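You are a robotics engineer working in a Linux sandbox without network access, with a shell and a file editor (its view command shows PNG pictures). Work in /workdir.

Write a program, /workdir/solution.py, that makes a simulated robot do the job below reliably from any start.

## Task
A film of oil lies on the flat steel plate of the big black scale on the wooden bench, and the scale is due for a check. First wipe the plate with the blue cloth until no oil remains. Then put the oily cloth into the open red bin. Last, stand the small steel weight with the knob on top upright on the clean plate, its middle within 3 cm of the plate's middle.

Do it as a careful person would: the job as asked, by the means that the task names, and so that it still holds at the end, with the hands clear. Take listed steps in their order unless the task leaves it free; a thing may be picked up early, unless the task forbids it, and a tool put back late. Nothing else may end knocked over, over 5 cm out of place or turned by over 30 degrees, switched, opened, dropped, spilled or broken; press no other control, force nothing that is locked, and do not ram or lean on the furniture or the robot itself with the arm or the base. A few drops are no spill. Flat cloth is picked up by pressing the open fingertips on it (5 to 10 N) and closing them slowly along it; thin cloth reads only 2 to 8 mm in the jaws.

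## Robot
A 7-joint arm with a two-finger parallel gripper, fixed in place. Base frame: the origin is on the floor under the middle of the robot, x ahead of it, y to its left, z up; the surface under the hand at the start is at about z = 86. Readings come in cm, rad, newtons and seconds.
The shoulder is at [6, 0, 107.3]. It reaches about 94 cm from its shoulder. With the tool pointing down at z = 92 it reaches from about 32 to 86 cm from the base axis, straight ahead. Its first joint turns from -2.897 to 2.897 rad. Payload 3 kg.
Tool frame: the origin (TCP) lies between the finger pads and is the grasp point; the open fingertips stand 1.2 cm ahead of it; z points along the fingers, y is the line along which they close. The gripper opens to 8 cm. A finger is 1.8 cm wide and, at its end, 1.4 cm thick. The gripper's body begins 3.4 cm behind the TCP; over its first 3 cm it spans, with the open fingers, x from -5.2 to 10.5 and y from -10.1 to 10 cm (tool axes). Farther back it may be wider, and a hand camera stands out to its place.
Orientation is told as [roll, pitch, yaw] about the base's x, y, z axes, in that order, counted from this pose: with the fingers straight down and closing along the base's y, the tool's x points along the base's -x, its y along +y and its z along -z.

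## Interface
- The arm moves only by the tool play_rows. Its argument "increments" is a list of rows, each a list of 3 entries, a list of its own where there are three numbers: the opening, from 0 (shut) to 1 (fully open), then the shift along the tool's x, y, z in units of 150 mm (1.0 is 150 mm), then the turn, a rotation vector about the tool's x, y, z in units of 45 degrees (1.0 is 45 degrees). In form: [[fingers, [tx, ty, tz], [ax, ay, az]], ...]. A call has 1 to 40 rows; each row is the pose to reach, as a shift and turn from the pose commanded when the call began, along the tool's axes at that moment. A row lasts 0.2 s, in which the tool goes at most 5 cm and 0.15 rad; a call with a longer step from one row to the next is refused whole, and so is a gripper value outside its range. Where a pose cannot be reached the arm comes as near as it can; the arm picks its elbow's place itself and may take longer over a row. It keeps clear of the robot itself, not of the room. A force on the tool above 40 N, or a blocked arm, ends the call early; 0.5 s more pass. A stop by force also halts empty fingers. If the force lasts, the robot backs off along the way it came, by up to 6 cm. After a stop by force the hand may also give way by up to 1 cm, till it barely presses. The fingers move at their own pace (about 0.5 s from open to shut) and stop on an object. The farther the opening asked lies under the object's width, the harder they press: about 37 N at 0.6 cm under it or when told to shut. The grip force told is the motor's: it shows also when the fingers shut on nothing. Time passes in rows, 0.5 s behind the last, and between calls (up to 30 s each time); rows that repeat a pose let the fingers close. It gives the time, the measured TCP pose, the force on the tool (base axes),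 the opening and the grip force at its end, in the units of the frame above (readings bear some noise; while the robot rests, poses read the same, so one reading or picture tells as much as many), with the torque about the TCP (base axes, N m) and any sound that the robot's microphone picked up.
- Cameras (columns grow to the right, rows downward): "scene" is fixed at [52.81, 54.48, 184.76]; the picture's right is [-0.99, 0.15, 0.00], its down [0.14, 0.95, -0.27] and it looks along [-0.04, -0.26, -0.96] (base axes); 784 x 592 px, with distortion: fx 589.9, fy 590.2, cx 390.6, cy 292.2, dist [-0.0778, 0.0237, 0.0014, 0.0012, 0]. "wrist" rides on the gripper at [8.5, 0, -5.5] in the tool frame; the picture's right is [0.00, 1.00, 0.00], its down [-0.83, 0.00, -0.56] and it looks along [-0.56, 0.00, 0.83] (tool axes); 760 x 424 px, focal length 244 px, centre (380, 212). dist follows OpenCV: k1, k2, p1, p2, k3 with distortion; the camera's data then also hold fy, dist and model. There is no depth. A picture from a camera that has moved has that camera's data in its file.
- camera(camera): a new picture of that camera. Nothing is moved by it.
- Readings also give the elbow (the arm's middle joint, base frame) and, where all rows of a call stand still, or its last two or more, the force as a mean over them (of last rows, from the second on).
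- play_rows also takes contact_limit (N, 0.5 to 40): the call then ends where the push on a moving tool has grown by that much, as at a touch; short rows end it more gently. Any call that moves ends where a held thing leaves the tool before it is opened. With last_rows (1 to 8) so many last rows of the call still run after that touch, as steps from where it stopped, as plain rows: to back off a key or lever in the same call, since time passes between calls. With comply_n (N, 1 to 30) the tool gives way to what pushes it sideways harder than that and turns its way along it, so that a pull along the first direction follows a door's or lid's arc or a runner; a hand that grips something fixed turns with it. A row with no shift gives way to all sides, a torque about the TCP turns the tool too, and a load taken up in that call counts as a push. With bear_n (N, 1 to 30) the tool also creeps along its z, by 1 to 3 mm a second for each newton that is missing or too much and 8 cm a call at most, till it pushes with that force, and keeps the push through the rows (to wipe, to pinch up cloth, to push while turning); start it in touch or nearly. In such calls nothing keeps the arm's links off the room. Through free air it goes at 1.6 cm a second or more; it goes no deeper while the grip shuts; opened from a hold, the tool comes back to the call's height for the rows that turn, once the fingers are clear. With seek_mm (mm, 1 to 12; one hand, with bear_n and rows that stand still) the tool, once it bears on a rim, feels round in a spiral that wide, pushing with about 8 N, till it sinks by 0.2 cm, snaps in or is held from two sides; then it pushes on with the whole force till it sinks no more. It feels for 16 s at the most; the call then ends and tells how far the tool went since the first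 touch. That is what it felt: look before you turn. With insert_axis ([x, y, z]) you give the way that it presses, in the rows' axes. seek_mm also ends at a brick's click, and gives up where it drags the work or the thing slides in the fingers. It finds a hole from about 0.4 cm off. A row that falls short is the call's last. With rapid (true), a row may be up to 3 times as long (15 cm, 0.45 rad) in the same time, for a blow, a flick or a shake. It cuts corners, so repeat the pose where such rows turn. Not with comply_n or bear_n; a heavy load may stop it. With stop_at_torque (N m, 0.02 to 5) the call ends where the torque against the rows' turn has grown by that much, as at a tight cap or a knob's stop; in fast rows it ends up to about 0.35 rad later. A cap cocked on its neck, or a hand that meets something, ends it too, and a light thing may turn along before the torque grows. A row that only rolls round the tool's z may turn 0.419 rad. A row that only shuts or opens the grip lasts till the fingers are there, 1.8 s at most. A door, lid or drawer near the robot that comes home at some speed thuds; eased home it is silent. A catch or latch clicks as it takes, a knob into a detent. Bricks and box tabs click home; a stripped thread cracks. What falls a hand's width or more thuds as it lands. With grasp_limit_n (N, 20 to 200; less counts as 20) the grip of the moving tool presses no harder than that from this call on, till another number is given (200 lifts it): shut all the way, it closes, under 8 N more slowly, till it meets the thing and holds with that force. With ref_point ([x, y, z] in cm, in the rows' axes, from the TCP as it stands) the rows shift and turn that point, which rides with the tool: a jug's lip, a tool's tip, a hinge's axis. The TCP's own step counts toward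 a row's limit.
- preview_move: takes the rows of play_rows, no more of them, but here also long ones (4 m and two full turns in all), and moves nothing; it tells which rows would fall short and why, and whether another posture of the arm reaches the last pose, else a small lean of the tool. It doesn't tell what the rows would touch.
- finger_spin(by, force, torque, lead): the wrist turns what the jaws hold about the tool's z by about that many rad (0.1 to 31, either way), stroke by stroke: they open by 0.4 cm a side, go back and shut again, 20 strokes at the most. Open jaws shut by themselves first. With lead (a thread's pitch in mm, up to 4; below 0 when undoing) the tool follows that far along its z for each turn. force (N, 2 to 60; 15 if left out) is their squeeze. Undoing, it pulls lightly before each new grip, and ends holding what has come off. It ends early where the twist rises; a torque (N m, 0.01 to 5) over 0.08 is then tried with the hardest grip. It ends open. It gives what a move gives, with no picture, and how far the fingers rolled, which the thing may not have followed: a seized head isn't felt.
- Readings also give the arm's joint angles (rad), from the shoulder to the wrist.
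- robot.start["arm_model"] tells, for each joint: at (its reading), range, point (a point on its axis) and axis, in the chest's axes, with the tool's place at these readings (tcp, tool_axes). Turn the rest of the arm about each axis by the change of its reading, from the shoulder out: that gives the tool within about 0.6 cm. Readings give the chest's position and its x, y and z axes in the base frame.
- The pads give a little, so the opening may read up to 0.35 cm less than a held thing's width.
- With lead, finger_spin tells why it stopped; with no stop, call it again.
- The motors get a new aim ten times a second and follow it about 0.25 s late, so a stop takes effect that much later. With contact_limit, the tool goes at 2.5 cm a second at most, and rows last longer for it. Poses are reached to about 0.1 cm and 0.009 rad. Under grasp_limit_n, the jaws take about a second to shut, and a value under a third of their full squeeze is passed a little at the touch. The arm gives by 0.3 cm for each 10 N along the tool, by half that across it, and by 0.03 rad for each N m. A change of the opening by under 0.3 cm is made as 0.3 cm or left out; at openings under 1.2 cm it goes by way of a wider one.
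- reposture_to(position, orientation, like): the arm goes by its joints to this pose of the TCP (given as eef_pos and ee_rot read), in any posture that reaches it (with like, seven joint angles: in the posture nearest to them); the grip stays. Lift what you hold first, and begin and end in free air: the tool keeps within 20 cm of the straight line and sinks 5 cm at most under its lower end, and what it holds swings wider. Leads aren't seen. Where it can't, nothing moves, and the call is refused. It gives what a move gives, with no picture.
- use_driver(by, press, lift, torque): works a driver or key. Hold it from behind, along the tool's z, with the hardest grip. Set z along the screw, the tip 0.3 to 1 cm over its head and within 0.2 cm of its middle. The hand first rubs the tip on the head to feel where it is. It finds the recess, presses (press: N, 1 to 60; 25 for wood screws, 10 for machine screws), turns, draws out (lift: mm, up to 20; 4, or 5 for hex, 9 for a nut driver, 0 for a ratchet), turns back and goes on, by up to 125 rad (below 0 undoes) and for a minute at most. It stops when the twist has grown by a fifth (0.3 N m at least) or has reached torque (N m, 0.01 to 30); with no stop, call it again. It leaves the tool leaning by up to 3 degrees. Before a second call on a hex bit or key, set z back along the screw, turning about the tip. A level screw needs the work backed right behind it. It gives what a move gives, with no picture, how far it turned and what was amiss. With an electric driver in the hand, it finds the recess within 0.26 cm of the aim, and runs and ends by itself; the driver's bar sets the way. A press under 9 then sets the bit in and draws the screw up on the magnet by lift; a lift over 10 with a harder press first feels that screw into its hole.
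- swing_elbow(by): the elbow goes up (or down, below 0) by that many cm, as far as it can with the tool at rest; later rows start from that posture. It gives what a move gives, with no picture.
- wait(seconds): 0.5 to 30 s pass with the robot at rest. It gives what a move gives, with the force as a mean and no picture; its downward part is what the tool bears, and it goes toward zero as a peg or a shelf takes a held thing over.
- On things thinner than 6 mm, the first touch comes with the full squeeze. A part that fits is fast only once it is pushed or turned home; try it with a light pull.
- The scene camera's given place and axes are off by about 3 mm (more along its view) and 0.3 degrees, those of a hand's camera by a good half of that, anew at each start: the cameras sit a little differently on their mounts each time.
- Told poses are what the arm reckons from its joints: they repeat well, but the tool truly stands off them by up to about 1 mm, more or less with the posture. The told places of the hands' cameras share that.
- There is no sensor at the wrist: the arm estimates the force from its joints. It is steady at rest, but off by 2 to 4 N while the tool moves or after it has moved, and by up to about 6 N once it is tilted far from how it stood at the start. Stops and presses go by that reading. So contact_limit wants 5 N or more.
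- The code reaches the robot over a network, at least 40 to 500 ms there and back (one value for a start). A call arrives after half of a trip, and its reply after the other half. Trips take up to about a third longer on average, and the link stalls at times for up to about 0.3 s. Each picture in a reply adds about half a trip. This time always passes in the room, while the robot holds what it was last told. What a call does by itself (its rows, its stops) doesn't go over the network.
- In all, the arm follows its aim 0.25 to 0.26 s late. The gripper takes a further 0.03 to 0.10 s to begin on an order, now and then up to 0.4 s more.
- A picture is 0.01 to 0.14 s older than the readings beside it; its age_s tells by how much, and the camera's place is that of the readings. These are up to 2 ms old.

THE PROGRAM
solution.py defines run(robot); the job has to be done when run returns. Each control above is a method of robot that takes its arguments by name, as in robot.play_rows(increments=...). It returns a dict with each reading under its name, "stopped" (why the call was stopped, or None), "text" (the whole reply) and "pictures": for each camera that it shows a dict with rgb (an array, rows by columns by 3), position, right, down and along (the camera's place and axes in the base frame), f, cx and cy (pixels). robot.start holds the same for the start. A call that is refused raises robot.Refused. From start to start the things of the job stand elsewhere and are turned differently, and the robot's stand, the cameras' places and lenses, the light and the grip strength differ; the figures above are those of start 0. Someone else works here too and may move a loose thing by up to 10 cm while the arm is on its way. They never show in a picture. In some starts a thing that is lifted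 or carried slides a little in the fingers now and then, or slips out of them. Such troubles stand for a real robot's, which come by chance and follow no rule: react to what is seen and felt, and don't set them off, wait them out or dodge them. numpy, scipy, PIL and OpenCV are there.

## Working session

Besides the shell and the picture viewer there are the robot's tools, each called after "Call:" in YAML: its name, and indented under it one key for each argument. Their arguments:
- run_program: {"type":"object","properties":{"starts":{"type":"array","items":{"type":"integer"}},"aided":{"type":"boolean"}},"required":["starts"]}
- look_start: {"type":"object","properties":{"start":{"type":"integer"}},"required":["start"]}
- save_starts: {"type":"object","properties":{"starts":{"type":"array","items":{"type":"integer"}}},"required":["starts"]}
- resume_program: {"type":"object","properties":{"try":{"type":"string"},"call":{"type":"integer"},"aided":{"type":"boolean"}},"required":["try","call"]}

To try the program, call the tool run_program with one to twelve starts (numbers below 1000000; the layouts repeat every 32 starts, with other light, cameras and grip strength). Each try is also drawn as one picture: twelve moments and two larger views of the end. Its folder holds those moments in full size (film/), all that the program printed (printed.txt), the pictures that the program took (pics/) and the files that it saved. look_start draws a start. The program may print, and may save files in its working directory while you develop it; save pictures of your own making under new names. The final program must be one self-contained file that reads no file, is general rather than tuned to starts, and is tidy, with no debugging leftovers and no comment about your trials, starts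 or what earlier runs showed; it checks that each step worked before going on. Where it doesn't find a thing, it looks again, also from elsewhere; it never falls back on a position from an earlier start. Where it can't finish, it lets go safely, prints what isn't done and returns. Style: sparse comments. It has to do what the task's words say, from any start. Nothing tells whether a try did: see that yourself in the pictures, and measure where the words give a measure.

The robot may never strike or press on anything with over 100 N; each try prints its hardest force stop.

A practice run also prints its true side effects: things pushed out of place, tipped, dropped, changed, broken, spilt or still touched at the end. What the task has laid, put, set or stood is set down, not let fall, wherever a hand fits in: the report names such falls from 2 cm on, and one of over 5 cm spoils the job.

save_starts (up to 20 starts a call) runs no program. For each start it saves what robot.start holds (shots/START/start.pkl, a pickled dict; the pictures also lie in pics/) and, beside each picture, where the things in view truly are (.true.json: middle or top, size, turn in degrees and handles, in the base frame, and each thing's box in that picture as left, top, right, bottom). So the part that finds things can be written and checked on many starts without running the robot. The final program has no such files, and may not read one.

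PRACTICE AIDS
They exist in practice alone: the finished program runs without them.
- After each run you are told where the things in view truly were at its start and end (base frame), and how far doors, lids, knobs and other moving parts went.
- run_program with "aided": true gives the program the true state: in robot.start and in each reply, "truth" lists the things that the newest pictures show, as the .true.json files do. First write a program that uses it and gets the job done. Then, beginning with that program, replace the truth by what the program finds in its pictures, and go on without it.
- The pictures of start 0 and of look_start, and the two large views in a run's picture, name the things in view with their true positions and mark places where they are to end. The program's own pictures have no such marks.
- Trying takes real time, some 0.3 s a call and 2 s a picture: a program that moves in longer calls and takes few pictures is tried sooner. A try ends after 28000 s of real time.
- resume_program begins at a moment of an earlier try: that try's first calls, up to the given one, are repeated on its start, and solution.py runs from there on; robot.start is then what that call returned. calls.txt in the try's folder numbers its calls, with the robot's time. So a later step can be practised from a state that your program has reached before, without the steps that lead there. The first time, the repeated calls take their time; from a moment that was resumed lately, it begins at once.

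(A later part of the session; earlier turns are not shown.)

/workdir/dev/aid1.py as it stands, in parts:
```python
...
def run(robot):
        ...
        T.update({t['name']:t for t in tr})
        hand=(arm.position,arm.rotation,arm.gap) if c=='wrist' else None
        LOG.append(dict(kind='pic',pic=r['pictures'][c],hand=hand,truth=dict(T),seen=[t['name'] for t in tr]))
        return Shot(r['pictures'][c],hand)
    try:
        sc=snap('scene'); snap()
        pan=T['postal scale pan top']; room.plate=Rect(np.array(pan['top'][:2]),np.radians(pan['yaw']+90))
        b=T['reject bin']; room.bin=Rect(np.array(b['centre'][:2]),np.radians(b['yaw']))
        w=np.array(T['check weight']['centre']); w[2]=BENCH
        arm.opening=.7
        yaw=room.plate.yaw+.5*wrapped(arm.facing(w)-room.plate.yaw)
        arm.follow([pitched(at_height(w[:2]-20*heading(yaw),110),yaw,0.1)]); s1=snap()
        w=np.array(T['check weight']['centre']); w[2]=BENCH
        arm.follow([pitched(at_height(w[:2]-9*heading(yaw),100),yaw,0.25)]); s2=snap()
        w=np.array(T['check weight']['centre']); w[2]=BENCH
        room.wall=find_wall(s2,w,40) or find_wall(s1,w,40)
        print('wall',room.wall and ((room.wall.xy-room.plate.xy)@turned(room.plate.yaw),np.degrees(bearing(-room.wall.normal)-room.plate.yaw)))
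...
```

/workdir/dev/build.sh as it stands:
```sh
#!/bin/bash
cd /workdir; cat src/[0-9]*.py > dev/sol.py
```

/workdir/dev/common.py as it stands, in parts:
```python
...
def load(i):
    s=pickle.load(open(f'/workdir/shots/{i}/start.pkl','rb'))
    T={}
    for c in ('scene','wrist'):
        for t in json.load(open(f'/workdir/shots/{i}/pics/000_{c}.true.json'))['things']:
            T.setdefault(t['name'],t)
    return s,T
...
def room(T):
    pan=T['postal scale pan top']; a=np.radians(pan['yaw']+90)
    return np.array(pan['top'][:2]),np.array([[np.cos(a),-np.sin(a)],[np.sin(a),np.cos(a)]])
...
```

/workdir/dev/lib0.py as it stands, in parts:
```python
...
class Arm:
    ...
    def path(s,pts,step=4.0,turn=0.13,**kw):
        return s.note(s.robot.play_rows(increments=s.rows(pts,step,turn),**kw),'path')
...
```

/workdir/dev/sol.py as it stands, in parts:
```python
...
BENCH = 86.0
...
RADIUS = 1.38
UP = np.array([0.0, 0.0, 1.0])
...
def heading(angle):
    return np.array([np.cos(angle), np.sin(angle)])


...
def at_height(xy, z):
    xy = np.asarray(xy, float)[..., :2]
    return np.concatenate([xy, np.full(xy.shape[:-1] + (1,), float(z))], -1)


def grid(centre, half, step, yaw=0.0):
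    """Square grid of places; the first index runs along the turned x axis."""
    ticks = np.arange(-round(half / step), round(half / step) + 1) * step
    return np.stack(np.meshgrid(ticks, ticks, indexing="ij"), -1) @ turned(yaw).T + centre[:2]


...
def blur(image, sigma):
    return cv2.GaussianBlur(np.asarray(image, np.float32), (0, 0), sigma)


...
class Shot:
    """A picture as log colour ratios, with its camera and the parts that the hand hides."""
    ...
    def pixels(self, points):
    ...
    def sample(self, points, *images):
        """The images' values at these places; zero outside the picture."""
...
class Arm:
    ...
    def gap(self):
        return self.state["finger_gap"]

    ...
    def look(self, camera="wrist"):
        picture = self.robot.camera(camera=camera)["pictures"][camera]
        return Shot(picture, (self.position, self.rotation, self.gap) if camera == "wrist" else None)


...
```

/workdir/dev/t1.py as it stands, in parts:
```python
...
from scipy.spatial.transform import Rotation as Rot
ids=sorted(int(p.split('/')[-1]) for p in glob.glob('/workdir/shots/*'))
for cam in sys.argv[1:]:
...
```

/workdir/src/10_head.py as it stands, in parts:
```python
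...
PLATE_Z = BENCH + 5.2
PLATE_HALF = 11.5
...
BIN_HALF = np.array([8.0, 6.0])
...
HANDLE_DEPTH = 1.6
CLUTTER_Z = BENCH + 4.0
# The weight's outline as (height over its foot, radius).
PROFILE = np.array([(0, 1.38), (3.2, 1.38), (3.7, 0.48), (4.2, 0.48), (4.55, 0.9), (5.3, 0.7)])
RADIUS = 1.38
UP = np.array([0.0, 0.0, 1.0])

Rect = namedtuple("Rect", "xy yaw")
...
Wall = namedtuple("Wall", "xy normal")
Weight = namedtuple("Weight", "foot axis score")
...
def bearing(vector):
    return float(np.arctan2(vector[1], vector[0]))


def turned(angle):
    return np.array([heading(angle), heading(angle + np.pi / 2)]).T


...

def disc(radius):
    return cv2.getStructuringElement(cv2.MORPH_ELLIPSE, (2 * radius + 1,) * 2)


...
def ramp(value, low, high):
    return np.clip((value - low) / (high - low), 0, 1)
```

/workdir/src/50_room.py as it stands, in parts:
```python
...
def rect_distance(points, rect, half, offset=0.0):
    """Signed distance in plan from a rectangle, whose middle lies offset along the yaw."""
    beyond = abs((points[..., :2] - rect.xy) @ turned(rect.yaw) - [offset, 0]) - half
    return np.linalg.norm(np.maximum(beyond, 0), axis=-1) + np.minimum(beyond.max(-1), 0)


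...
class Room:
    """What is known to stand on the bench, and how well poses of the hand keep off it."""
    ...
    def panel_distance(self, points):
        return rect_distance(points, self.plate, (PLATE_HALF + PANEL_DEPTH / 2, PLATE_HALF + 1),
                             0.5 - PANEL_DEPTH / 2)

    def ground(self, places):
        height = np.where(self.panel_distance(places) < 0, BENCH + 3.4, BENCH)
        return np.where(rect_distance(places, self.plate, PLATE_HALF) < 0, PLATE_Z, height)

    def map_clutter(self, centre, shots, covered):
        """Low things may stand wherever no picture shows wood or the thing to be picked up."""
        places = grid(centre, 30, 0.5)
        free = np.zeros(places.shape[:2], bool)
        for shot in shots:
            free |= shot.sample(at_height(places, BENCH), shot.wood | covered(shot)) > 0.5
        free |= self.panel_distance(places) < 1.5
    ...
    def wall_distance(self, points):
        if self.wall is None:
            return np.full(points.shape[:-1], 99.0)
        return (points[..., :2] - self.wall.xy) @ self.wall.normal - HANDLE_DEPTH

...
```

View /workdir/out/a.png

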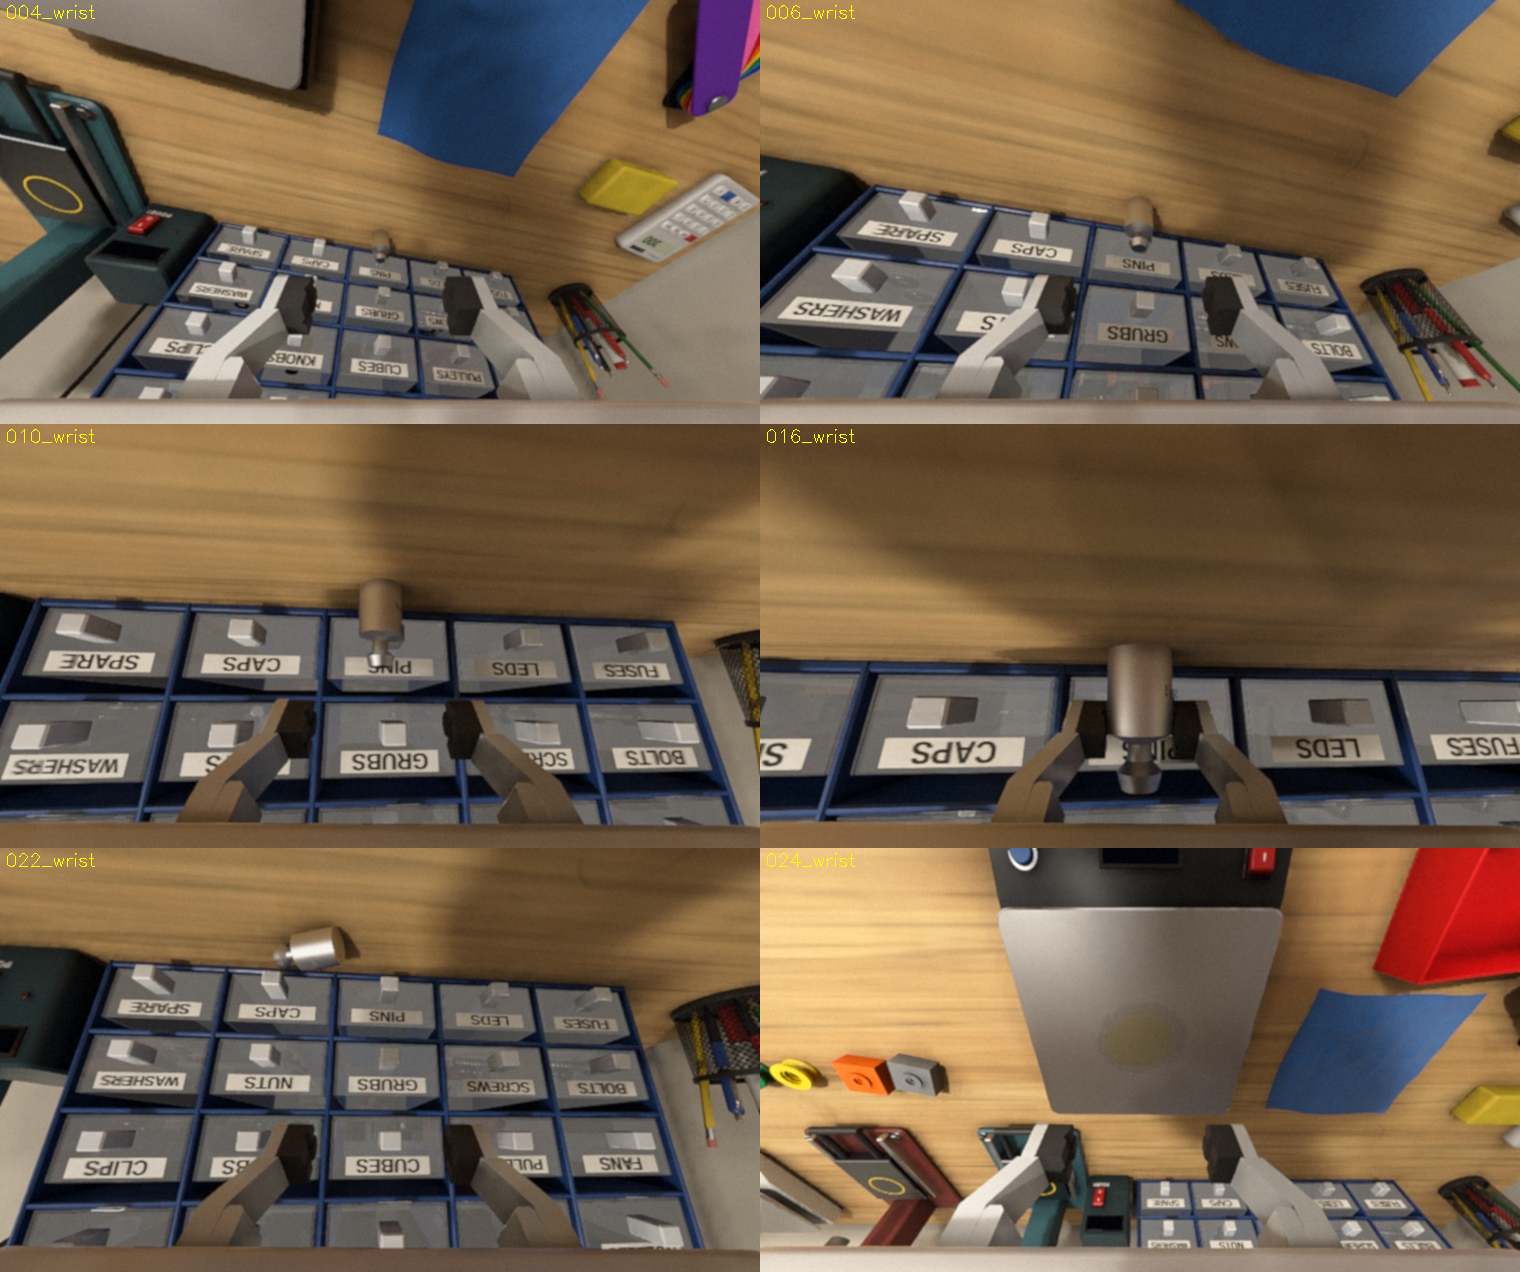

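```bash
cd /workdir && cat > src/30_weight.py <<'E'


def unit(vectors):
    return vectors / (np.linalg.norm(vectors, axis=-1, keepdims=True) + 1e-9)


def outline_model():
    """Short strokes of the weight's outline: ends as (along the axis, aside, toward the camera), and part."""
    def rim(height, radius, first, last, count):
        angles = np.radians(np.linspace(first, last, count + 1))
        return np.c_[np.full(count + 1, height), radius * np.cos(angles), radius * np.sin(angles)]

    def side(sign, *corners):
        return np.array([(height, sign * radius, 0) for height, radius in corners])

    wall = [(height, RADIUS) for height in np.linspace(0.1, 3.1, 6)]
    neck = [(3.3, 1.3), (3.6, 0.6), (4.2, 0.48), (4.55, 0.9), (5.25, 0.7)]
    lines = [(side(1, *wall), 0), (side(-1, *wall), 1), (rim(0, RADIUS, 0, 180, 8), 2), (rim(0, RADIUS, 180, 360, 8), 3),
             (rim(3.2, RADIUS, 0, 180, 8), 4), (rim(3.2, RADIUS, 180, 360, 8), 5),
             (side(1, *neck[1:]), 6), (side(-1, *neck[1:]), 6),
             (rim(4.55, 0.9, 0, 180, 5), 7), (rim(5.3, 0.7, 180, 360, 5), 8)]
    return (np.vstack([np.stack([line[:-1], line[1:]], 1) for line, _ in lines]),
            np.concatenate([[part] * (len(line) - 1) for line, part in lines]))


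STROKES, PARTS = outline_model()


def edge_field(shot, distance):
    """Edge directions as doubled angles, with a length of up to one for a clear edge."""
    scale = shot.camera["f"] / distance
    sigma = max(0.3, 0.08 * scale)
    tensor = 0
    for image, gain in ((shot.light, 1.0), (shot.warm, 1.5)):
        down, right = np.gradient(blur(image, sigma) * gain * np.hypot(sigma, 1.1))
        tensor = tensor + np.array([right ** 2 - down ** 2, 2 * right * down, right ** 2 + down ** 2])
    return [part / (tensor[2] + EDGE ** 2) * shot.valid for part in tensor[:2]]


EDGE = 0.04


def weight_features(shot, field, feet, axes):
    view = unit(shot.position - feet - 2.5 * axes)
    aside = unit(np.cross(axes, view))
    frames = np.stack([axes, aside, np.cross(aside, axes)], 1)
    top_seen = np.sum(axes * view, -1)[:, None]
    middles = feet[:, None] + STROKES.mean(1) @ frames
    strokes = shot.pixels(feet[:, None] + STROKES[:, 1] @ frames) - shot.pixels(feet[:, None] + STROKES[:, 0] @ frames)
    length = np.linalg.norm(strokes, axis=-1)
    right, down = np.moveaxis(strokes / (length[..., None] + 1e-6), -1, 0)
    first, second = shot.sample(middles, *field)
    support = (down ** 2 - right ** 2) * first - 2 * right * down * second
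    hidden = (((PARTS == 3) & (top_seen > 0)) | ((PARTS == 5) & (top_seen < 0.1))
              | ((PARTS >= 6) & (top_seen < -0.75)))
    share = length * ~hidden
    share /= share.sum(1, keepdims=True) + 1e-6
    return support, share
E
bash dev/build.sh; cat > dev/wd.py <<'E'
from common import *
from sol import *
from scipy.spatial.transform import Rotation as Rot
def starts(cam):
    ids=sorted(int(p.split('/')[-1]) for p in glob.glob('/workdir/shots/*'))
    for i in ids:
        s,T=load(i)
        hand=(np.array(s['eef_pos']),Rot.from_euler('xyz',s['ee_rot']).as_matrix()@np.diag([-1,1,-1.]),s['finger_gap'])
        yield f's{i}',s['pictures'][cam],(hand if cam=='wrist' else None),T
def logs(pat='0*'):
    for f in sorted(glob.glob(f'/workdir/runs/{pat}/log.pkl')):
        L=pickle.load(open(f,'rb'))
        if not isinstance(L[0],dict): continue
        for k,e in enumerate(x for x in L if x['kind']=='pic'):
            if e.get('truth'): yield f.split('/')[-2].replace('start','')+f'.{k}',e['pic'],e['hand'],e['truth']
def crop(sh,c,half=6,size=160):
    u=sh.pixels(c); s=sh.camera['f']/((c-sh.position)@sh.axes[2])*half
    k=size/2/s; M=np.array([[k,0,size/2-k*u[0]],[0,k,size/2-k*u[1]]])
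    return cv2.warpAffine(sh.camera['rgb'],M,(size,size),flags=cv2.INTER_CUBIC)[...,::-1].copy(),M
def sheet(ims,n,name='a'):
    ims=ims+[np.zeros_like(ims[0])]*(-len(ims)%n)
    cv2.imwrite(f'/workdir/out/{name}.png',np.vstack([np.hstack(ims[k:k+n]) for k in range(0,len(ims),n)]))
def draw(im,M,sh,foot,axis,col=(0,255,0)):
    view=unit(sh.position-foot-2.5*axis); a=unit(np.cross(axis,view)); F=np.array([axis,a,np.cross(a,axis)])
    for s in STROKES:
        p=sh.pixels(foot+s.mean(0)@F); p=M@np.r_[p,1]; cv2.circle(im,tuple(int(v) for v in p),1,col,-1)
E
cat > dev/w1.py <<'E'
from wd import *
import time
ims=[]
for n,pic,hand,T in starts('scene'):
    if 'check weight' not in T: print(n,'no truth'); continue
    sh=Shot(pic,hand); w=np.array(T['check weight']['centre']); o,R=room(T)
    P=grid(o+R@[15,15],36,.25).reshape(-1,2); P=at_height(P,BENCH)
    ring=np.array([np.r_[3*heading(a),0] for a in np.arange(12)*np.pi/6])
    wood=sh.sample(P[:,None]+ring,sh.wood).mean(1); P=P[wood>.4]
    fld=edge_field(sh,np.linalg.norm(sh.position-w))
    su,shr=weight_features(sh,fld,P,np.tile(UP,(len(P),1)))
    sc=(su*shr).sum(1); d=np.linalg.norm(P[:,:2]-w[:2],axis=1)
    a=np.where(d<1.5,sc,-1).argmax(); b=np.where(d>3,sc,-1).argmax()
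    print(n,round(sc[a],2),round(d[a],1),'|',round(sc[b],2),np.round((P[b,:2]-o)@R),end=' ;  ')
    im,M=crop(sh,w,5,120); cv2.putText(im,f'{n} {sc[a]:.2f} {sc[b]:.2f}',(2,12),0,.4,(0,255,255),1); ims.append(im)
sheet(ims,12)
E
cd dev; time python w1.py
```

```text
s0 0.53 0.4 | 0.4 [-5. 42.] ;  s1 0.64 0.2 | 0.4 [ 3. 50.] ;  s2 0.61 0.3 | 0.39 [-5. 42.] ;  s3 0.61 0.3 | 0.41 [ 3. 50.] ;  s4 0.61 0.5 | 0.42 [-9. 50.] ;  s5 0.62 0.7 | 0.4 [-5. 41.] ;  s6 0.63 0.3 | 0.43 [-13.  17.] ;  s7 0.65 0.6 | 0.4 [ 21. -12.] ;  s8 0.62 0.2 | 0.42 [ 21. -12.] ;  s9 0.66 0.8 | 0.43 [ 21. -12.] ;  s10 0.63 0.5 | 0.39 [ 3. 51.] ;  s11 0.64 0.1 | 0.35 [-9. 48.] ;  s12 0.62 0.6 | 0.43 [ 21. -12.] ;  s13 0.55 0.5 | 0.43 [ 20. -12.] ;  s14 0.6 0.4 | 0.43 [ 3. 51.] ;  s15 0.64 0.9 | 0.42 [-14.  28.] ;  s16 0.62 0.7 | 0.42 [ 20. -11.] ;  s17 0.59 0.3 | 0.43 [ 2. 51.] ;  s18 0.56 0.0 | 0.38 [-9. 50.] ;  s19 0.58 0.8 | 0.42 [-11.  28.] ;  s20 0.51 0.5 | 0.42 [-4. 42.] ;  s21 0.47 0.3 | 0.37 [-16.  10.] ;  s22 0.54 0.4 | 0.4 [-4. 42.] ;  s23 0.61 0.5 | 0.4 [-2. 22.] ;  s24 0.47 0.6 | 0.41 [-16.   9.] ;  s25 0.54 0.3 | 0.41 [ 21. -12.] ;  s26 0.66 1.0 | 0.33 [-10.  23.] ;  s27 0.64 0.2 | 0.42 [-5. 42.] ;  s28 0.66 0.1 | 0.41 [-8. 26.] ;  s29 0.54 0.8 | 0.41 [-10.  50.] ;  s30 0.55 1.0 | 0.4 [-4. 42.] ;  s31 0.61 0.4 | 0.39 [ 2. 50.] ;  s32 0.57 0.2 | 0.37 [-3. 22.] ;  s33 0.64 0.2 | 0.38 [ 2. 51.] ;  s34 0.59 0.3 | 0.43 [-5. 42.] ;  s35 0.6 0.5 | 0.37 [-6. 42.] ;  s36 0.61 0.2 | 0.41 [-6. 42.] ;  s37 0.56 0.3 | 0.35 [-5. 42.] ;  s38 0.65 0.3 | 0.36 [-5. 42.] ;  s39 0.6 0.9 | 0.38 [-2. 21.] ;  s40 0.57 0.5 | 0.43 [-9. 22.] ;  s41 0.57 1.2 | 0.34 [12. -4.] ;  s42 0.53 0.1 | 0.41 [-17.  10.] ;  s43 0.62 0.2 | 0.37 [-5. 42.] ;  s44 0.69 0.0 | 0.38 [ 2. 50.] ;  s45 0.58 0.3 | 0.44 [14. 13.] ;  s46 0.54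 0.5 | 0.44 [ 21. -12.] ;  s47 0.58 1.0 | 0.32 [ 20. -11.] ;  s48 0.61 0.6 | 0.39 [ 3. 50.] ;  s49 0.6 0.4 | 0.32 [ 22. -12.] ;  s50 0.54 0.2 | 0.38 [-5. 42.] ;  s51 0.61 0.4 | 0.4 [ 21. -12.] ;  s52 0.67 0.5 | 0.41 [-5. 42.] ;  s53 0.56 0.3 | 0.4 [-8. 25.] ;  s54 0.52 0.8 | 0.4 [-3. 22.] ;  s55 0.53 1.2 | 0.36 [-10.  29.] ;  s56 0.63 0.3 | 0.38 [  7. -17.] ;  s57 0.54 0.6 | 0.4 [-5. 43.] ;  s58 0.62 0.3 | 0.37 [-22.  12.] ;  s59 0.64 0.7 | 0.44 [-6. 41.] ;  s60 0.61 0.2 | 0.39 [51. -7.] ;  s61 0.48 0.4 | 0.39 [ 2. 50.] ;  s62 0.57 0.2 | 0.33 [-6. 30.] ;  s63 0.66 0.6 | 0.39 [-5. 42.] ;  s64 0.49 1.1 | 0.45 [-16.  10.] ;  s65 0.55 0.5 | 0.38 [ 2. 50.] ;  s66 0.52 0.2 | 0.34 [ 3. 51.] ;  s67 0.63 0.3 | 0.41 [ 3. 50.] ;  s73 0.53 0.4 | 0.34 [ 21. -12.] ;  s78 0.57 0.3 | 0.4 [-7. 27.] ;  s82 0.54 0.4 | 0.38 [-5. 42.] ;  s83 0.65 0.4 | 0.44 [ 21. -12.] ;  s89 0.55 0.1 | 0.36 [ 2. 51.] ;  s90 0.5 0.7 | 0.33 [ 22. -11.] ;  s94 0.59 0.4 | 0.41 [ 3. 50.] ;  s105 0.51 1.1 | 0.41 [-6. 44.] ;  s110 0.52 0.4 | 0.39 [-10.  50.] ;  s121 0.58 0.8 | 0.39 [-5. 41.] ;  s122 0.64 0.3 | 0.37 [-5. 42.] ;  s126 0.58 0.7 | 0.38 [ 3. 50.] ;  
real	0m42.365s
user	0m37.611s
sys	0m5.811s
```

View /workdir/out/a.png

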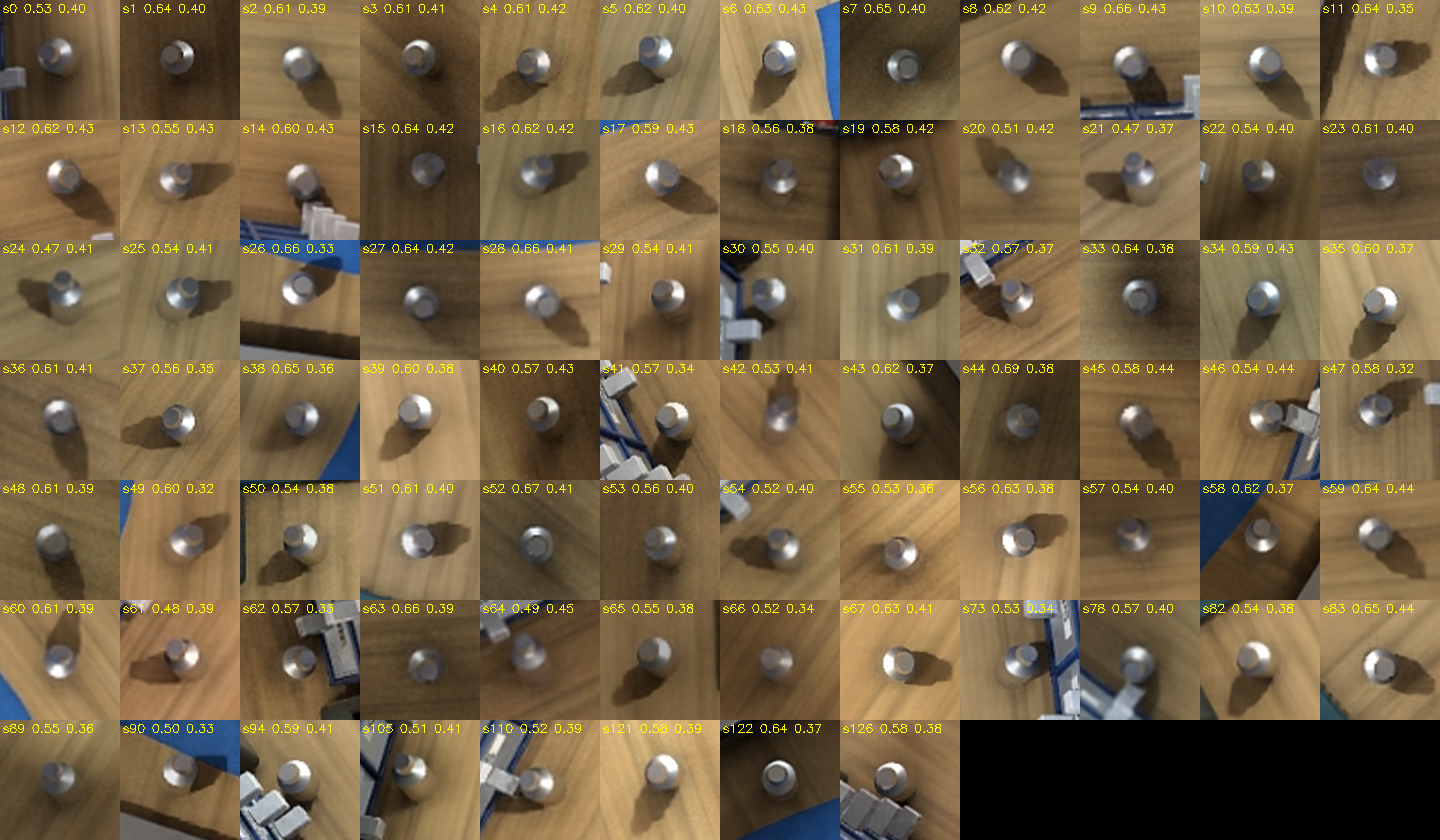

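```bash
cd /workdir && python - <<'E'
import sys; sys.path.insert(0,'dev')
from common import *
ids=sorted(int(p.split('/')[-1]) for p in glob.glob('/workdir/shots/*'))
print({load(i)[1]['postal scale pan top']['top'][2] for i in ids},{load(i)[1]['check weight']['foot_top_z'][0] for i in ids})
for i in (0,3,25,26,40,57):
    s,T=load(i); o,R=room(T); p=s['pictures']['scene']; print(i,np.round((p['position'][:2]-o)@R),p['position'][2],np.round((np.array(s['eef_pos'][:2])-o)@R),s['eef_pos'],s['ee_rot'],np.round(-o@R))
E
cat > src/30_weight.py <<'E'


def outline_model():
    """Strokes of the weight's outline, as (along the axis, aside, toward the camera), and their parts."""
    def rim(height, radius, near, count):
        angles = np.linspace(0, np.pi if near else -np.pi, count + 1)
        return np.c_[np.full(count + 1, height), radius * np.cos(angles), radius * np.sin(angles)]

    body = np.array([(height, RADIUS, 0) for height in np.linspace(0.1, SHOULDER - 0.1, 6)])
    knob = np.array([(3.6, 0.55, 0), (4.2, 0.48, 0), (4.55, 0.9, 0), (TOP, 0.7, 0)])
    lines = [("body", body), ("body", body * [1, -1, 1]),
             ("body", rim(0, RADIUS, True, 8)), ("far foot", rim(0, RADIUS, False, 8)),
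             ("body", rim(SHOULDER, RADIUS, True, 8)), ("far shoulder", rim(SHOULDER, RADIUS, False, 8)),
             ("knob", knob), ("knob", knob * [1, -1, 1]),
             ("knob", rim(4.55, 0.9, True, 5)), ("knob", rim(TOP, 0.7, False, 5))]
    return (np.vstack([np.stack([line[:-1], line[1:]], 1) for _, line in lines]),
            np.concatenate([[part] * (len(line) - 1) for part, line in lines]))


STROKES, PARTS = outline_model()
SKIN = np.array([(height, RADIUS * np.cos(a), RADIUS * np.sin(a)) for height in (0.6, 1.6, 2.6) for a in (0.8, 1.57, 2.3)]
                + [(3.4, -1, 0), (3.4, 1, 0), (3.4, 0, 1), (4.8, -0.5, 0.5), (4.8, 0.5, 0.5), (TOP - 0.2, 0, 0)])


class WeightView:
    """Scores poses of the weight by the edges and colours of one picture."""

    def __init__(self, shot, near):
        self.shot = shot
        sigma = max(0.3, 0.08 * shot.camera["f"] / np.linalg.norm(shot.position - at_height(near, BENCH + 3)))
        tensor = 0
        for image, gain in ((shot.light, 1.0), (shot.warm, 1.5)):
            down, right = np.gradient(blur(image, sigma) * gain * np.hypot(sigma, 1.1))
            tensor = tensor + np.array([right ** 2 - down ** 2, 2 * right * down, right ** 2 + down ** 2])
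        # Edge directions as doubled angles, so that clutter cancels out.
        self.edges = tensor[:2] / (tensor[2] + 0.04 ** 2) * shot.valid
        self.busy = blur(np.hypot(*self.edges), 8 * sigma + 2)
        tint = shot.warm - shot.wood_warm
        self.steel = (abs(tint + 0.45) < 0.8) & (abs(shot.green - 0.04) < 0.14) | ~shot.valid
        self.grey = ramp(-tint, 0.1, 0.4) * self.steel * shot.valid
        self.bench = shot.wood | shot.blue | ~shot.valid

    def parts(self, feet, axes):
        shot = self.shot
        view = unit(shot.position - feet - TOP / 2 * axes)
        aside = unit(np.cross(axes, view))
        frames = np.stack([axes, aside, np.cross(aside, axes)], 1)
        top_seen = np.sum(axes * view, -1, keepdims=True)
        hidden = ((PARTS == "far foot") & (top_seen > 0) | (PARTS == "far shoulder") & (top_seen < 0.1)
                  | (PARTS == "knob") & (top_seen < -0.75))
        strokes = np.subtract(*(shot.pixels(feet[:, None] + STROKES[:, k] @ frames) for k in (0, 1)))
        length = np.linalg.norm(strokes, axis=-1) * ~hidden
        right, down = np.moveaxis(unit(strokes), -1, 0)
        first, second = shot.sample(feet[:, None] + STROKES.mean(1) @ frames, *self.edges)
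        support = (down ** 2 - right ** 2) * first - 2 * right * down * second
        outline = (support * length).sum(1) / (length.sum(1) + 1e-6)

        steel, grey = (values.mean(1) for values in shot.sample(feet[:, None] + SKIN @ frames, self.steel, self.grey))
        floor = feet + SHOULDER / 2 * axes * [1, 1, 0] - RADIUS * (1 - axes[:, 2:]) * UP
        ring = floor[:, None] + 3.3 * at_height(heading(np.arange(16) * np.pi / 8).T, 0)
        on_bench, on_plate = (values.mean(1) for values in shot.sample(ring, self.bench, self.steel))
        return outline, steel, grey, np.where(floor[:, 2] > BENCH + 1, on_plate, on_bench)

    def score(self, feet, axes):
        outline, steel, grey, clear = self.parts(feet, axes)
        return outline * steel ** 2 * ramp(grey, -0.2, 0.25) * ramp(clear, 0, 0.6)


def weight_poses(places, floors, angles):
    """Feet and axes of weights whose body is over these places; an angle of nan means upright."""
    lying = np.isfinite(angles)[:, None]
    axes = np.where(lying, at_height(heading(np.nan_to_num(angles)).T, 0), UP)
    return np.c_[places, floors] + lying * (RADIUS * UP - SHOULDER / 2 * axes), axes


def find_weights(shots, near, within, room, count=1):
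    """The likeliest poses of the weight, upright or lying, the best first."""
    views = [WeightView(shot, near) for shot in shots]

    def best(places, angles):
        floors = room.ground(places)
        scores = np.array([np.mean([view.score(*weight_poses(places, floors, np.full(len(places), angle)))
                                    for view in views], 0) for angle in angles])
        return scores.max(0), angles[scores.argmax(0)]

    def refined(place, angle):
        for half, step, turn in ((0.45, 0.15, 0.12), (0.15, 0.05, 0.04)):
            around = grid(place, half, step).reshape(-1, 2)
            scores, angles = best(around, np.unique(angle + turn * np.arange(-3, 4)))
            place, angle = around[scores.argmax()], angles[scores.argmax()]
        feet, axes = weight_poses(place[None], room.ground(place[None]), np.array([angle]))
        return Weight(feet[0], axes[0], scores.max())

    places = grid(near, within, 0.3).reshape(-1, 2)
    places = places[room.may_hold_weight(places)]
    floors = room.ground(places)
    view = views[-1]
    hopeful = view.shot.sample(np.c_[places, floors + 2], view.busy) > 0.12
    places, floors = places[hopeful], floors[hopeful]
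    if not len(places):
        return []
    ring = np.c_[places, floors][:, None] + 3.3 * at_height(heading(np.arange(8) * np.pi / 4).T, 0)
    places = places[(floors > BENCH) | (view.shot.sample(ring, view.bench).mean(1) > 0.2)]
    found = []
    for angles in (np.array([np.nan]), np.arange(18) * np.pi / 9) if len(places) else ():
        scores, angles = best(places, angles)
        for _ in range(count + 2):
            k = scores.argmax()
            found.append(refined(places[k], angles[k]))
            scores[np.linalg.norm(places - places[k], axis=1) < 1.0] = -1
    distinct = []
    for weight in sorted(found, key=lambda entry: -entry.score):
        if all(np.linalg.norm(middle_of(weight) - middle_of(other)) > 5 for other in distinct):
            distinct.append(weight)
    return distinct[:count]
E
python - <<'E'
import re
p='/workdir/src/10_head.py'; s=open(p).read()
s=s.replace('''# The weight's outline as (height over its foot, radius).
PROFILE = np.array([(0, 1.38), (3.2, 1.38), (3.7, 0.48), (4.2, 0.48), (4.55, 0.9), (5.3, 0.7)])
RADIUS = 1.38
''','''RADIUS, SHOULDER, TOP = 1.38, 3.2, 5.3  # the weight
''')
s=s.replace('''def turned(angle):''','''def unit(vectors):
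    return vectors / (np.linalg.norm(vectors, axis=-1, keepdims=True) + 1e-9)


def turned(angle):''')
s=s.replace('''def disc(radius):''','''def middle_of(weight):
    return weight.foot + TOP / 2 * weight.axis


def disc(radius):''')
open(p,'w').write(s)
p='/workdir/src/50_room.py'; s=open(p).read()
s=s.replace('''    def ground(self, places):
        height = np.where(self.panel_distance(places) < 0, BENCH + 3.4, BENCH)
        return np.where(rect_distance(places, self.plate, PLATE_HALF) < 0, PLATE_Z, height)
''','''    def ground(self, places):
        height = np.where(self.panel_distance(places) < 0, BENCH + 3.4, BENCH)
        return np.where(rect_distance(places, self.plate, PLATE_HALF) < 0, PLATE_Z, height)

    def may_hold_weight(self, places):
        free = (self.panel_distance(places) > 0) & (self.wall_distance(places) > 0.5 - HANDLE_DEPTH)
        if self.bin:
            free &= rect_distance(places, self.bin, BIN_HALF) > 0.5
        return free | (rect_distance(places, self.plate, PLATE_HALF) < -0.5)
''')
open(p,'w').write(s)
E
bash dev/build.sh; cat >> dev/wd.py <<'E'
def mkroom(T):
    o,R=room(T); r=Room(None); r.plate=Rect(o,bearing(R[:,0])); r.wall=Wall(o+R@[36,20],-R[:,0])
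    if 'reject bin' in T: b=T['reject bin']; r.bin=Rect(np.array(b['centre'][:2]),np.radians(b['yaw']))
    return r
def judge(src,within,ims,verbose=False):
    import time
    for n,pic,hand,T in src:
        if 'check weight' not in T: continue
        sh=Shot(pic,hand); t=T['check weight']; w=np.array(t['centre']); r=mkroom(T)
        if sh.sample(w[None],sh.valid)[0]<.5: continue
        t0=time.time()
        F=find_weights([sh],w[:2]+[2,-3],within if hand else 30,r,3)
        ok=[f for f in F if np.linalg.norm(middle_of(f)-w)<(1.0 if hand else 1.6) and (f.axis[2]>.5)==(t['tilt']<45)]
        bad=[f for f in F if not any(f is g for g in ok)]
        a=ok[0].score if ok else 0; b=bad[0].score if bad else 0
        im,M=crop(sh,w,6,150)
        if F and (not ok or b>a or t['tilt']>45): draw(im,M,sh,F[0].foot,F[0].axis,(0,255,0) if a>b else (0,0,255))
        cv2.putText(im,f'{n} {a:.2f} {b:.2f}',(2,12),0,.38,(0,255,255),1); ims.append(im)
        if verbose or a<b+.1:
            v=WeightView(sh,w); pr=lambda f:(np.round(np.ravel(v.parts(f.foot[None],f.axis[None])),2).tolist(),'up' if f.axis[2]>.5 else 'lie',np.round(middle_of(f)-w,1).tolist())
            print(n,'W' if hand else 'S',round(a,2),round(b,2),ok and pr(ok[0]),bad and pr(bad[0]),round(time.time()-t0,1))
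        yield n,a,b
E
cat > dev/w2.py <<'E'
from wd import *
import sys
ims=[]
src=starts(sys.argv[1]) if sys.argv[1] in('scene','wrist') else logs(sys.argv[1])
S=np.array([x[1:] for x in judge(src,12,ims,len(sys.argv)>2)])
print(len(S),np.percentile(S[:,0],[0,5,25,50]).round(2),np.percentile(S[:,1],[50,75,95,100]).round(2))
sheet(ims,10)
E
cd dev; time python w2.py '008*' v
```

```text
{91.2} {86.0}
0 [ 1. 28.] 184.76 [ 0. -7.] [51.74, 18.55, 122.46] [0.004, 0.002, -0.002] [-52. -26.]
3 [17. 23.] 180.83 [-6. -9.] [40.14, 11.54, 120.07] [-0.002, -0.002, -0.002] [-47. -21.]
25 [  8. -20.] 179.51 [-1. 15.] [30.58, -40.94, 121.05] [0.0, 0.0, 0.0] [-42. -16.]
26 [-8.  4.] 184.64 [-36.  25.] [32.51, 25.04, 118.01] [0.002, 0.002, 0.0] [-42. -16.]
40 [ 3. 33.] 180.14 [ -8. -23.] [38.2, -6.84, 113.55] [0.0, 0.002, -0.001] [-47. -16.]
57 [-11.   8.] 185.46 [ -1. -12.] [3.55, -40.3, 119.34] [0.0, 0.001, 0.002] [-42. -16.]
008_14.0 S 0.64 0.39 ([0.6399999856948853, 1.0, 0.7699999809265137, 0.8799999952316284], 'up', [0.0, 0.2, -0.0]) ([0.4000000059604645, 1.0, 0.3700000047683716, 0.6000000238418579], 'up', [2.5, -9.2, -0.0]) 4.8
008_14.1 W 0.34 0.22 ([0.3400000035762787, 1.0, 0.41999998688697815, 1.0], 'up', [-0.4, -0.0, -0.0]) ([0.23999999463558197, 1.0, 0.8299999833106995, 0.5600000023841858], 'up', [3.1, -12.0, -0.0]) 0.6
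008_14.2 W 0.41 0.22 ([0.4000000059604645, 1.0, 0.4099999964237213, 0.8799999952316284], 'up', [-0.3, -0.1, -0.0]) ([0.23000000417232513, 1.0, 0.800000011920929, 0.5600000023841858], 'up', [3.3, -11.8, -0.0]) 0.6
008_14.3 W 0.56 0.24 ([0.5600000023841858, 1.0, 0.4000000059604645, 0.8799999952316284], 'up', [-0.2, -0.1, -0.0]) ([0.25999999046325684, 1.0, 0.9300000071525574, 0.550000011920929], 'lie', [3.9, -11.4, -1.3]) 0.6
008_14.4 W 0.62 0.29 ([0.6100000143051147, 1.0, 0.46000000834465027, 1.0], 'up', [0.2, -0.0, -0.0]) ([0.28999999165534973, 1.0, 0.4000000059604645, 0.8999999761581421], 'up', [-3.2, -13.5, -0.0]) 0.6
008_14.5 S 0 0.39 [] ([0.4699999988079071, 1.0, 0.5600000023841858, 0.5], 'lie', [2.2, 25.1, -1.3]) 3.4
008_14.6 W 0 0.43 [] ([0.49000000953674316, 0.9399999976158142, 0.9399999976158142, 0.6000000238418579], 'up', [3.8, -11.5, -0.0]) 0.5
008_14.7 W 0.48 0.25 ([0.47999998927116394, 1.0, 0.7300000190734863, 0.8100000023841858], 'lie', [0.1, 0.0, -0.0]) ([0.2800000011920929, 0.9800000190734863, 0.8500000238418579, 0.5600000023841858], 'up', [3.8, -14.0, 1.2]) 0.5
008_30.0 S 0.57 0.41 ([0.5699999928474426, 1.0, 0.47999998927116394, 0.8100000023841858], 'up', [0.8, -0.5, -0.0]) ([0.4099999964237213, 1.0, 1.0, 0.6200000047683716], 'lie', [-23.6, -33.4, -1.3]) 3.7
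008_30.1 W 0.44 0.3 ([0.4399999976158142, 1.0, 0.4099999964237213, 0.8100000023841858], 'up', [-0.2, -0.2, -0.0]) ([0.33000001311302185, 1.0, 0.5600000023841858, 0.5400000214576721], 'lie', [1.5, -5.0, -1.3]) 0.6
008_30.2 W 0.45 0.3 ([0.44999998807907104, 1.0, 0.4000000059604645, 0.8799999952316284], 'up', [-0.2, -0.3, -0.0]) ([0.3100000023841858, 0.9800000190734863, 0.9100000262260437, 0.6100000143051147], 'lie', [2.8, -5.3, -1.3]) 0.6
008_30.3 W 0.65 0.3 ([0.6399999856948853, 1.0, 0.4300000071525574, 0.8799999952316284], 'up', [-0.3, -0.2, -0.0]) ([0.3499999940395355, 0.9599999785423279, 0.8899999856948853, 0.5600000023841858], 'lie', [-11.0, -14.1, -1.3]) 0.6
008_30.4 W 0.68 0.34 ([0.6800000071525574, 1.0, 0.49000000953674316, 1.0], 'up', [-0.2, -0.1, -0.0]) ([0.33000001311302185, 1.0, 1.0, 0.6200000047683716], 'lie', [1.8, -7.3, -1.3]) 0.5
008_30.5 S 0 0.46 [] ([0.46000000834465027, 1.0, 0.5799999833106995, 0.8299999833106995], 'up', [-10.8, -0.8, -0.0]) 3.1
008_30.6 W 0.55 0.49 ([0.5600000023841858, 1.0, 0.5199999809265137, 0.9599999785423279], 'up', [-1.0, -0.1, -0.0]) ([0.5299999713897705, 1.0, 1.0, 0.5600000023841858], 'lie', [2.5, -10.3, -1.3]) 0.5
008_30.7 W 0.48 0.23 ([0.49000000953674316, 1.0, 1.0, 1.0], 'up', [0.1, -0.2, -0.0]) ([0.23000000417232513, 1.0, 0.7900000214576721, 1.0], 'up', [1.0, 9.0, -0.0]) 0.6
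008_30.8 W 0.53 0 ([0.5299999713897705, 1.0, 1.0, 1.0], 'up', [-0.4, -0.1, -0.0]) [] 0.5
008_9.0 S 0.66 0.44 ([0.6600000262260437, 1.0, 0.8700000047683716, 1.0], 'up', [0.2, -0.8, -0.0]) ([0.4399999976158142, 1.0, 0.75, 0.6299999952316284], 'up', [-11.4, -22.8, -0.0]) 4.0
008_9.1 W 0 0.43 [] ([0.4300000071525574, 1.0, 0.8100000023841858, 1.0], 'lie', [1.4, -0.1, -1.3]) 0.6
008_9.2 W 0.47 0.41 ([0.4699999988079071, 1.0, 0.41999998688697815, 0.8799999952316284], 'up', [0.2, 0.1, -0.0]) ([0.4399999976158142, 1.0, 0.8500000238418579, 0.5600000023841858], 'lie', [3.6, -13.5, -1.3]) 0.6
008_9.3 W 0.65 0.33 ([0.6499999761581421, 1.0, 0.4099999964237213, 0.8799999952316284], 'up', [0.2, 0.1, -0.0]) ([0.33000001311302185, 0.9900000095367432, 0.9300000071525574, 0.6100000143051147], 'lie', [3.2, -13.4, -1.3]) 0.6
008_9.4 W 0.62 0.39 ([0.6200000047683716, 1.0, 0.46000000834465027, 1.0], 'up', [0.8, 0.1, -0.0]) ([0.4000000059604645, 1.0, 0.9200000166893005, 0.6000000238418579], 'lie', [2.3, -15.5, -1.3]) 0.6
008_9.5 S 0 0.43 [] ([0.4300000071525574, 1.0, 0.7400000095367432, 0.6499999761581421], 'up', [-11.4, -22.8, -0.0]) 3.5
008_9.6 W 0 0.43 [] ([0.41999998688697815, 1.0, 0.9599999785423279, 0.6000000238418579], 'lie', [2.3, -16.3, -1.3]) 0.5
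008_9.7 W 0.5 0.31 ([0.5, 1.0, 0.9900000095367432, 1.0], 'up', [-0.6, 0.7, -0.0]) ([0.3100000023841858, 1.0, 0.9599999785423279, 1.0], 'up', [-3.0, -10.2, -0.0]) 0.7
008_9.8 W 0.49 0 ([0.49000000953674316, 1.0, 0.9900000095367432, 1.0], 'up', [0.2, 0.0, -0.0]) [] 0.6
26 [0.   0.   0.36 0.49] [0.33 0.42 0.45 0.49]
real	0m34.588s
user	0m32.500s
sys	0m3.265s
```

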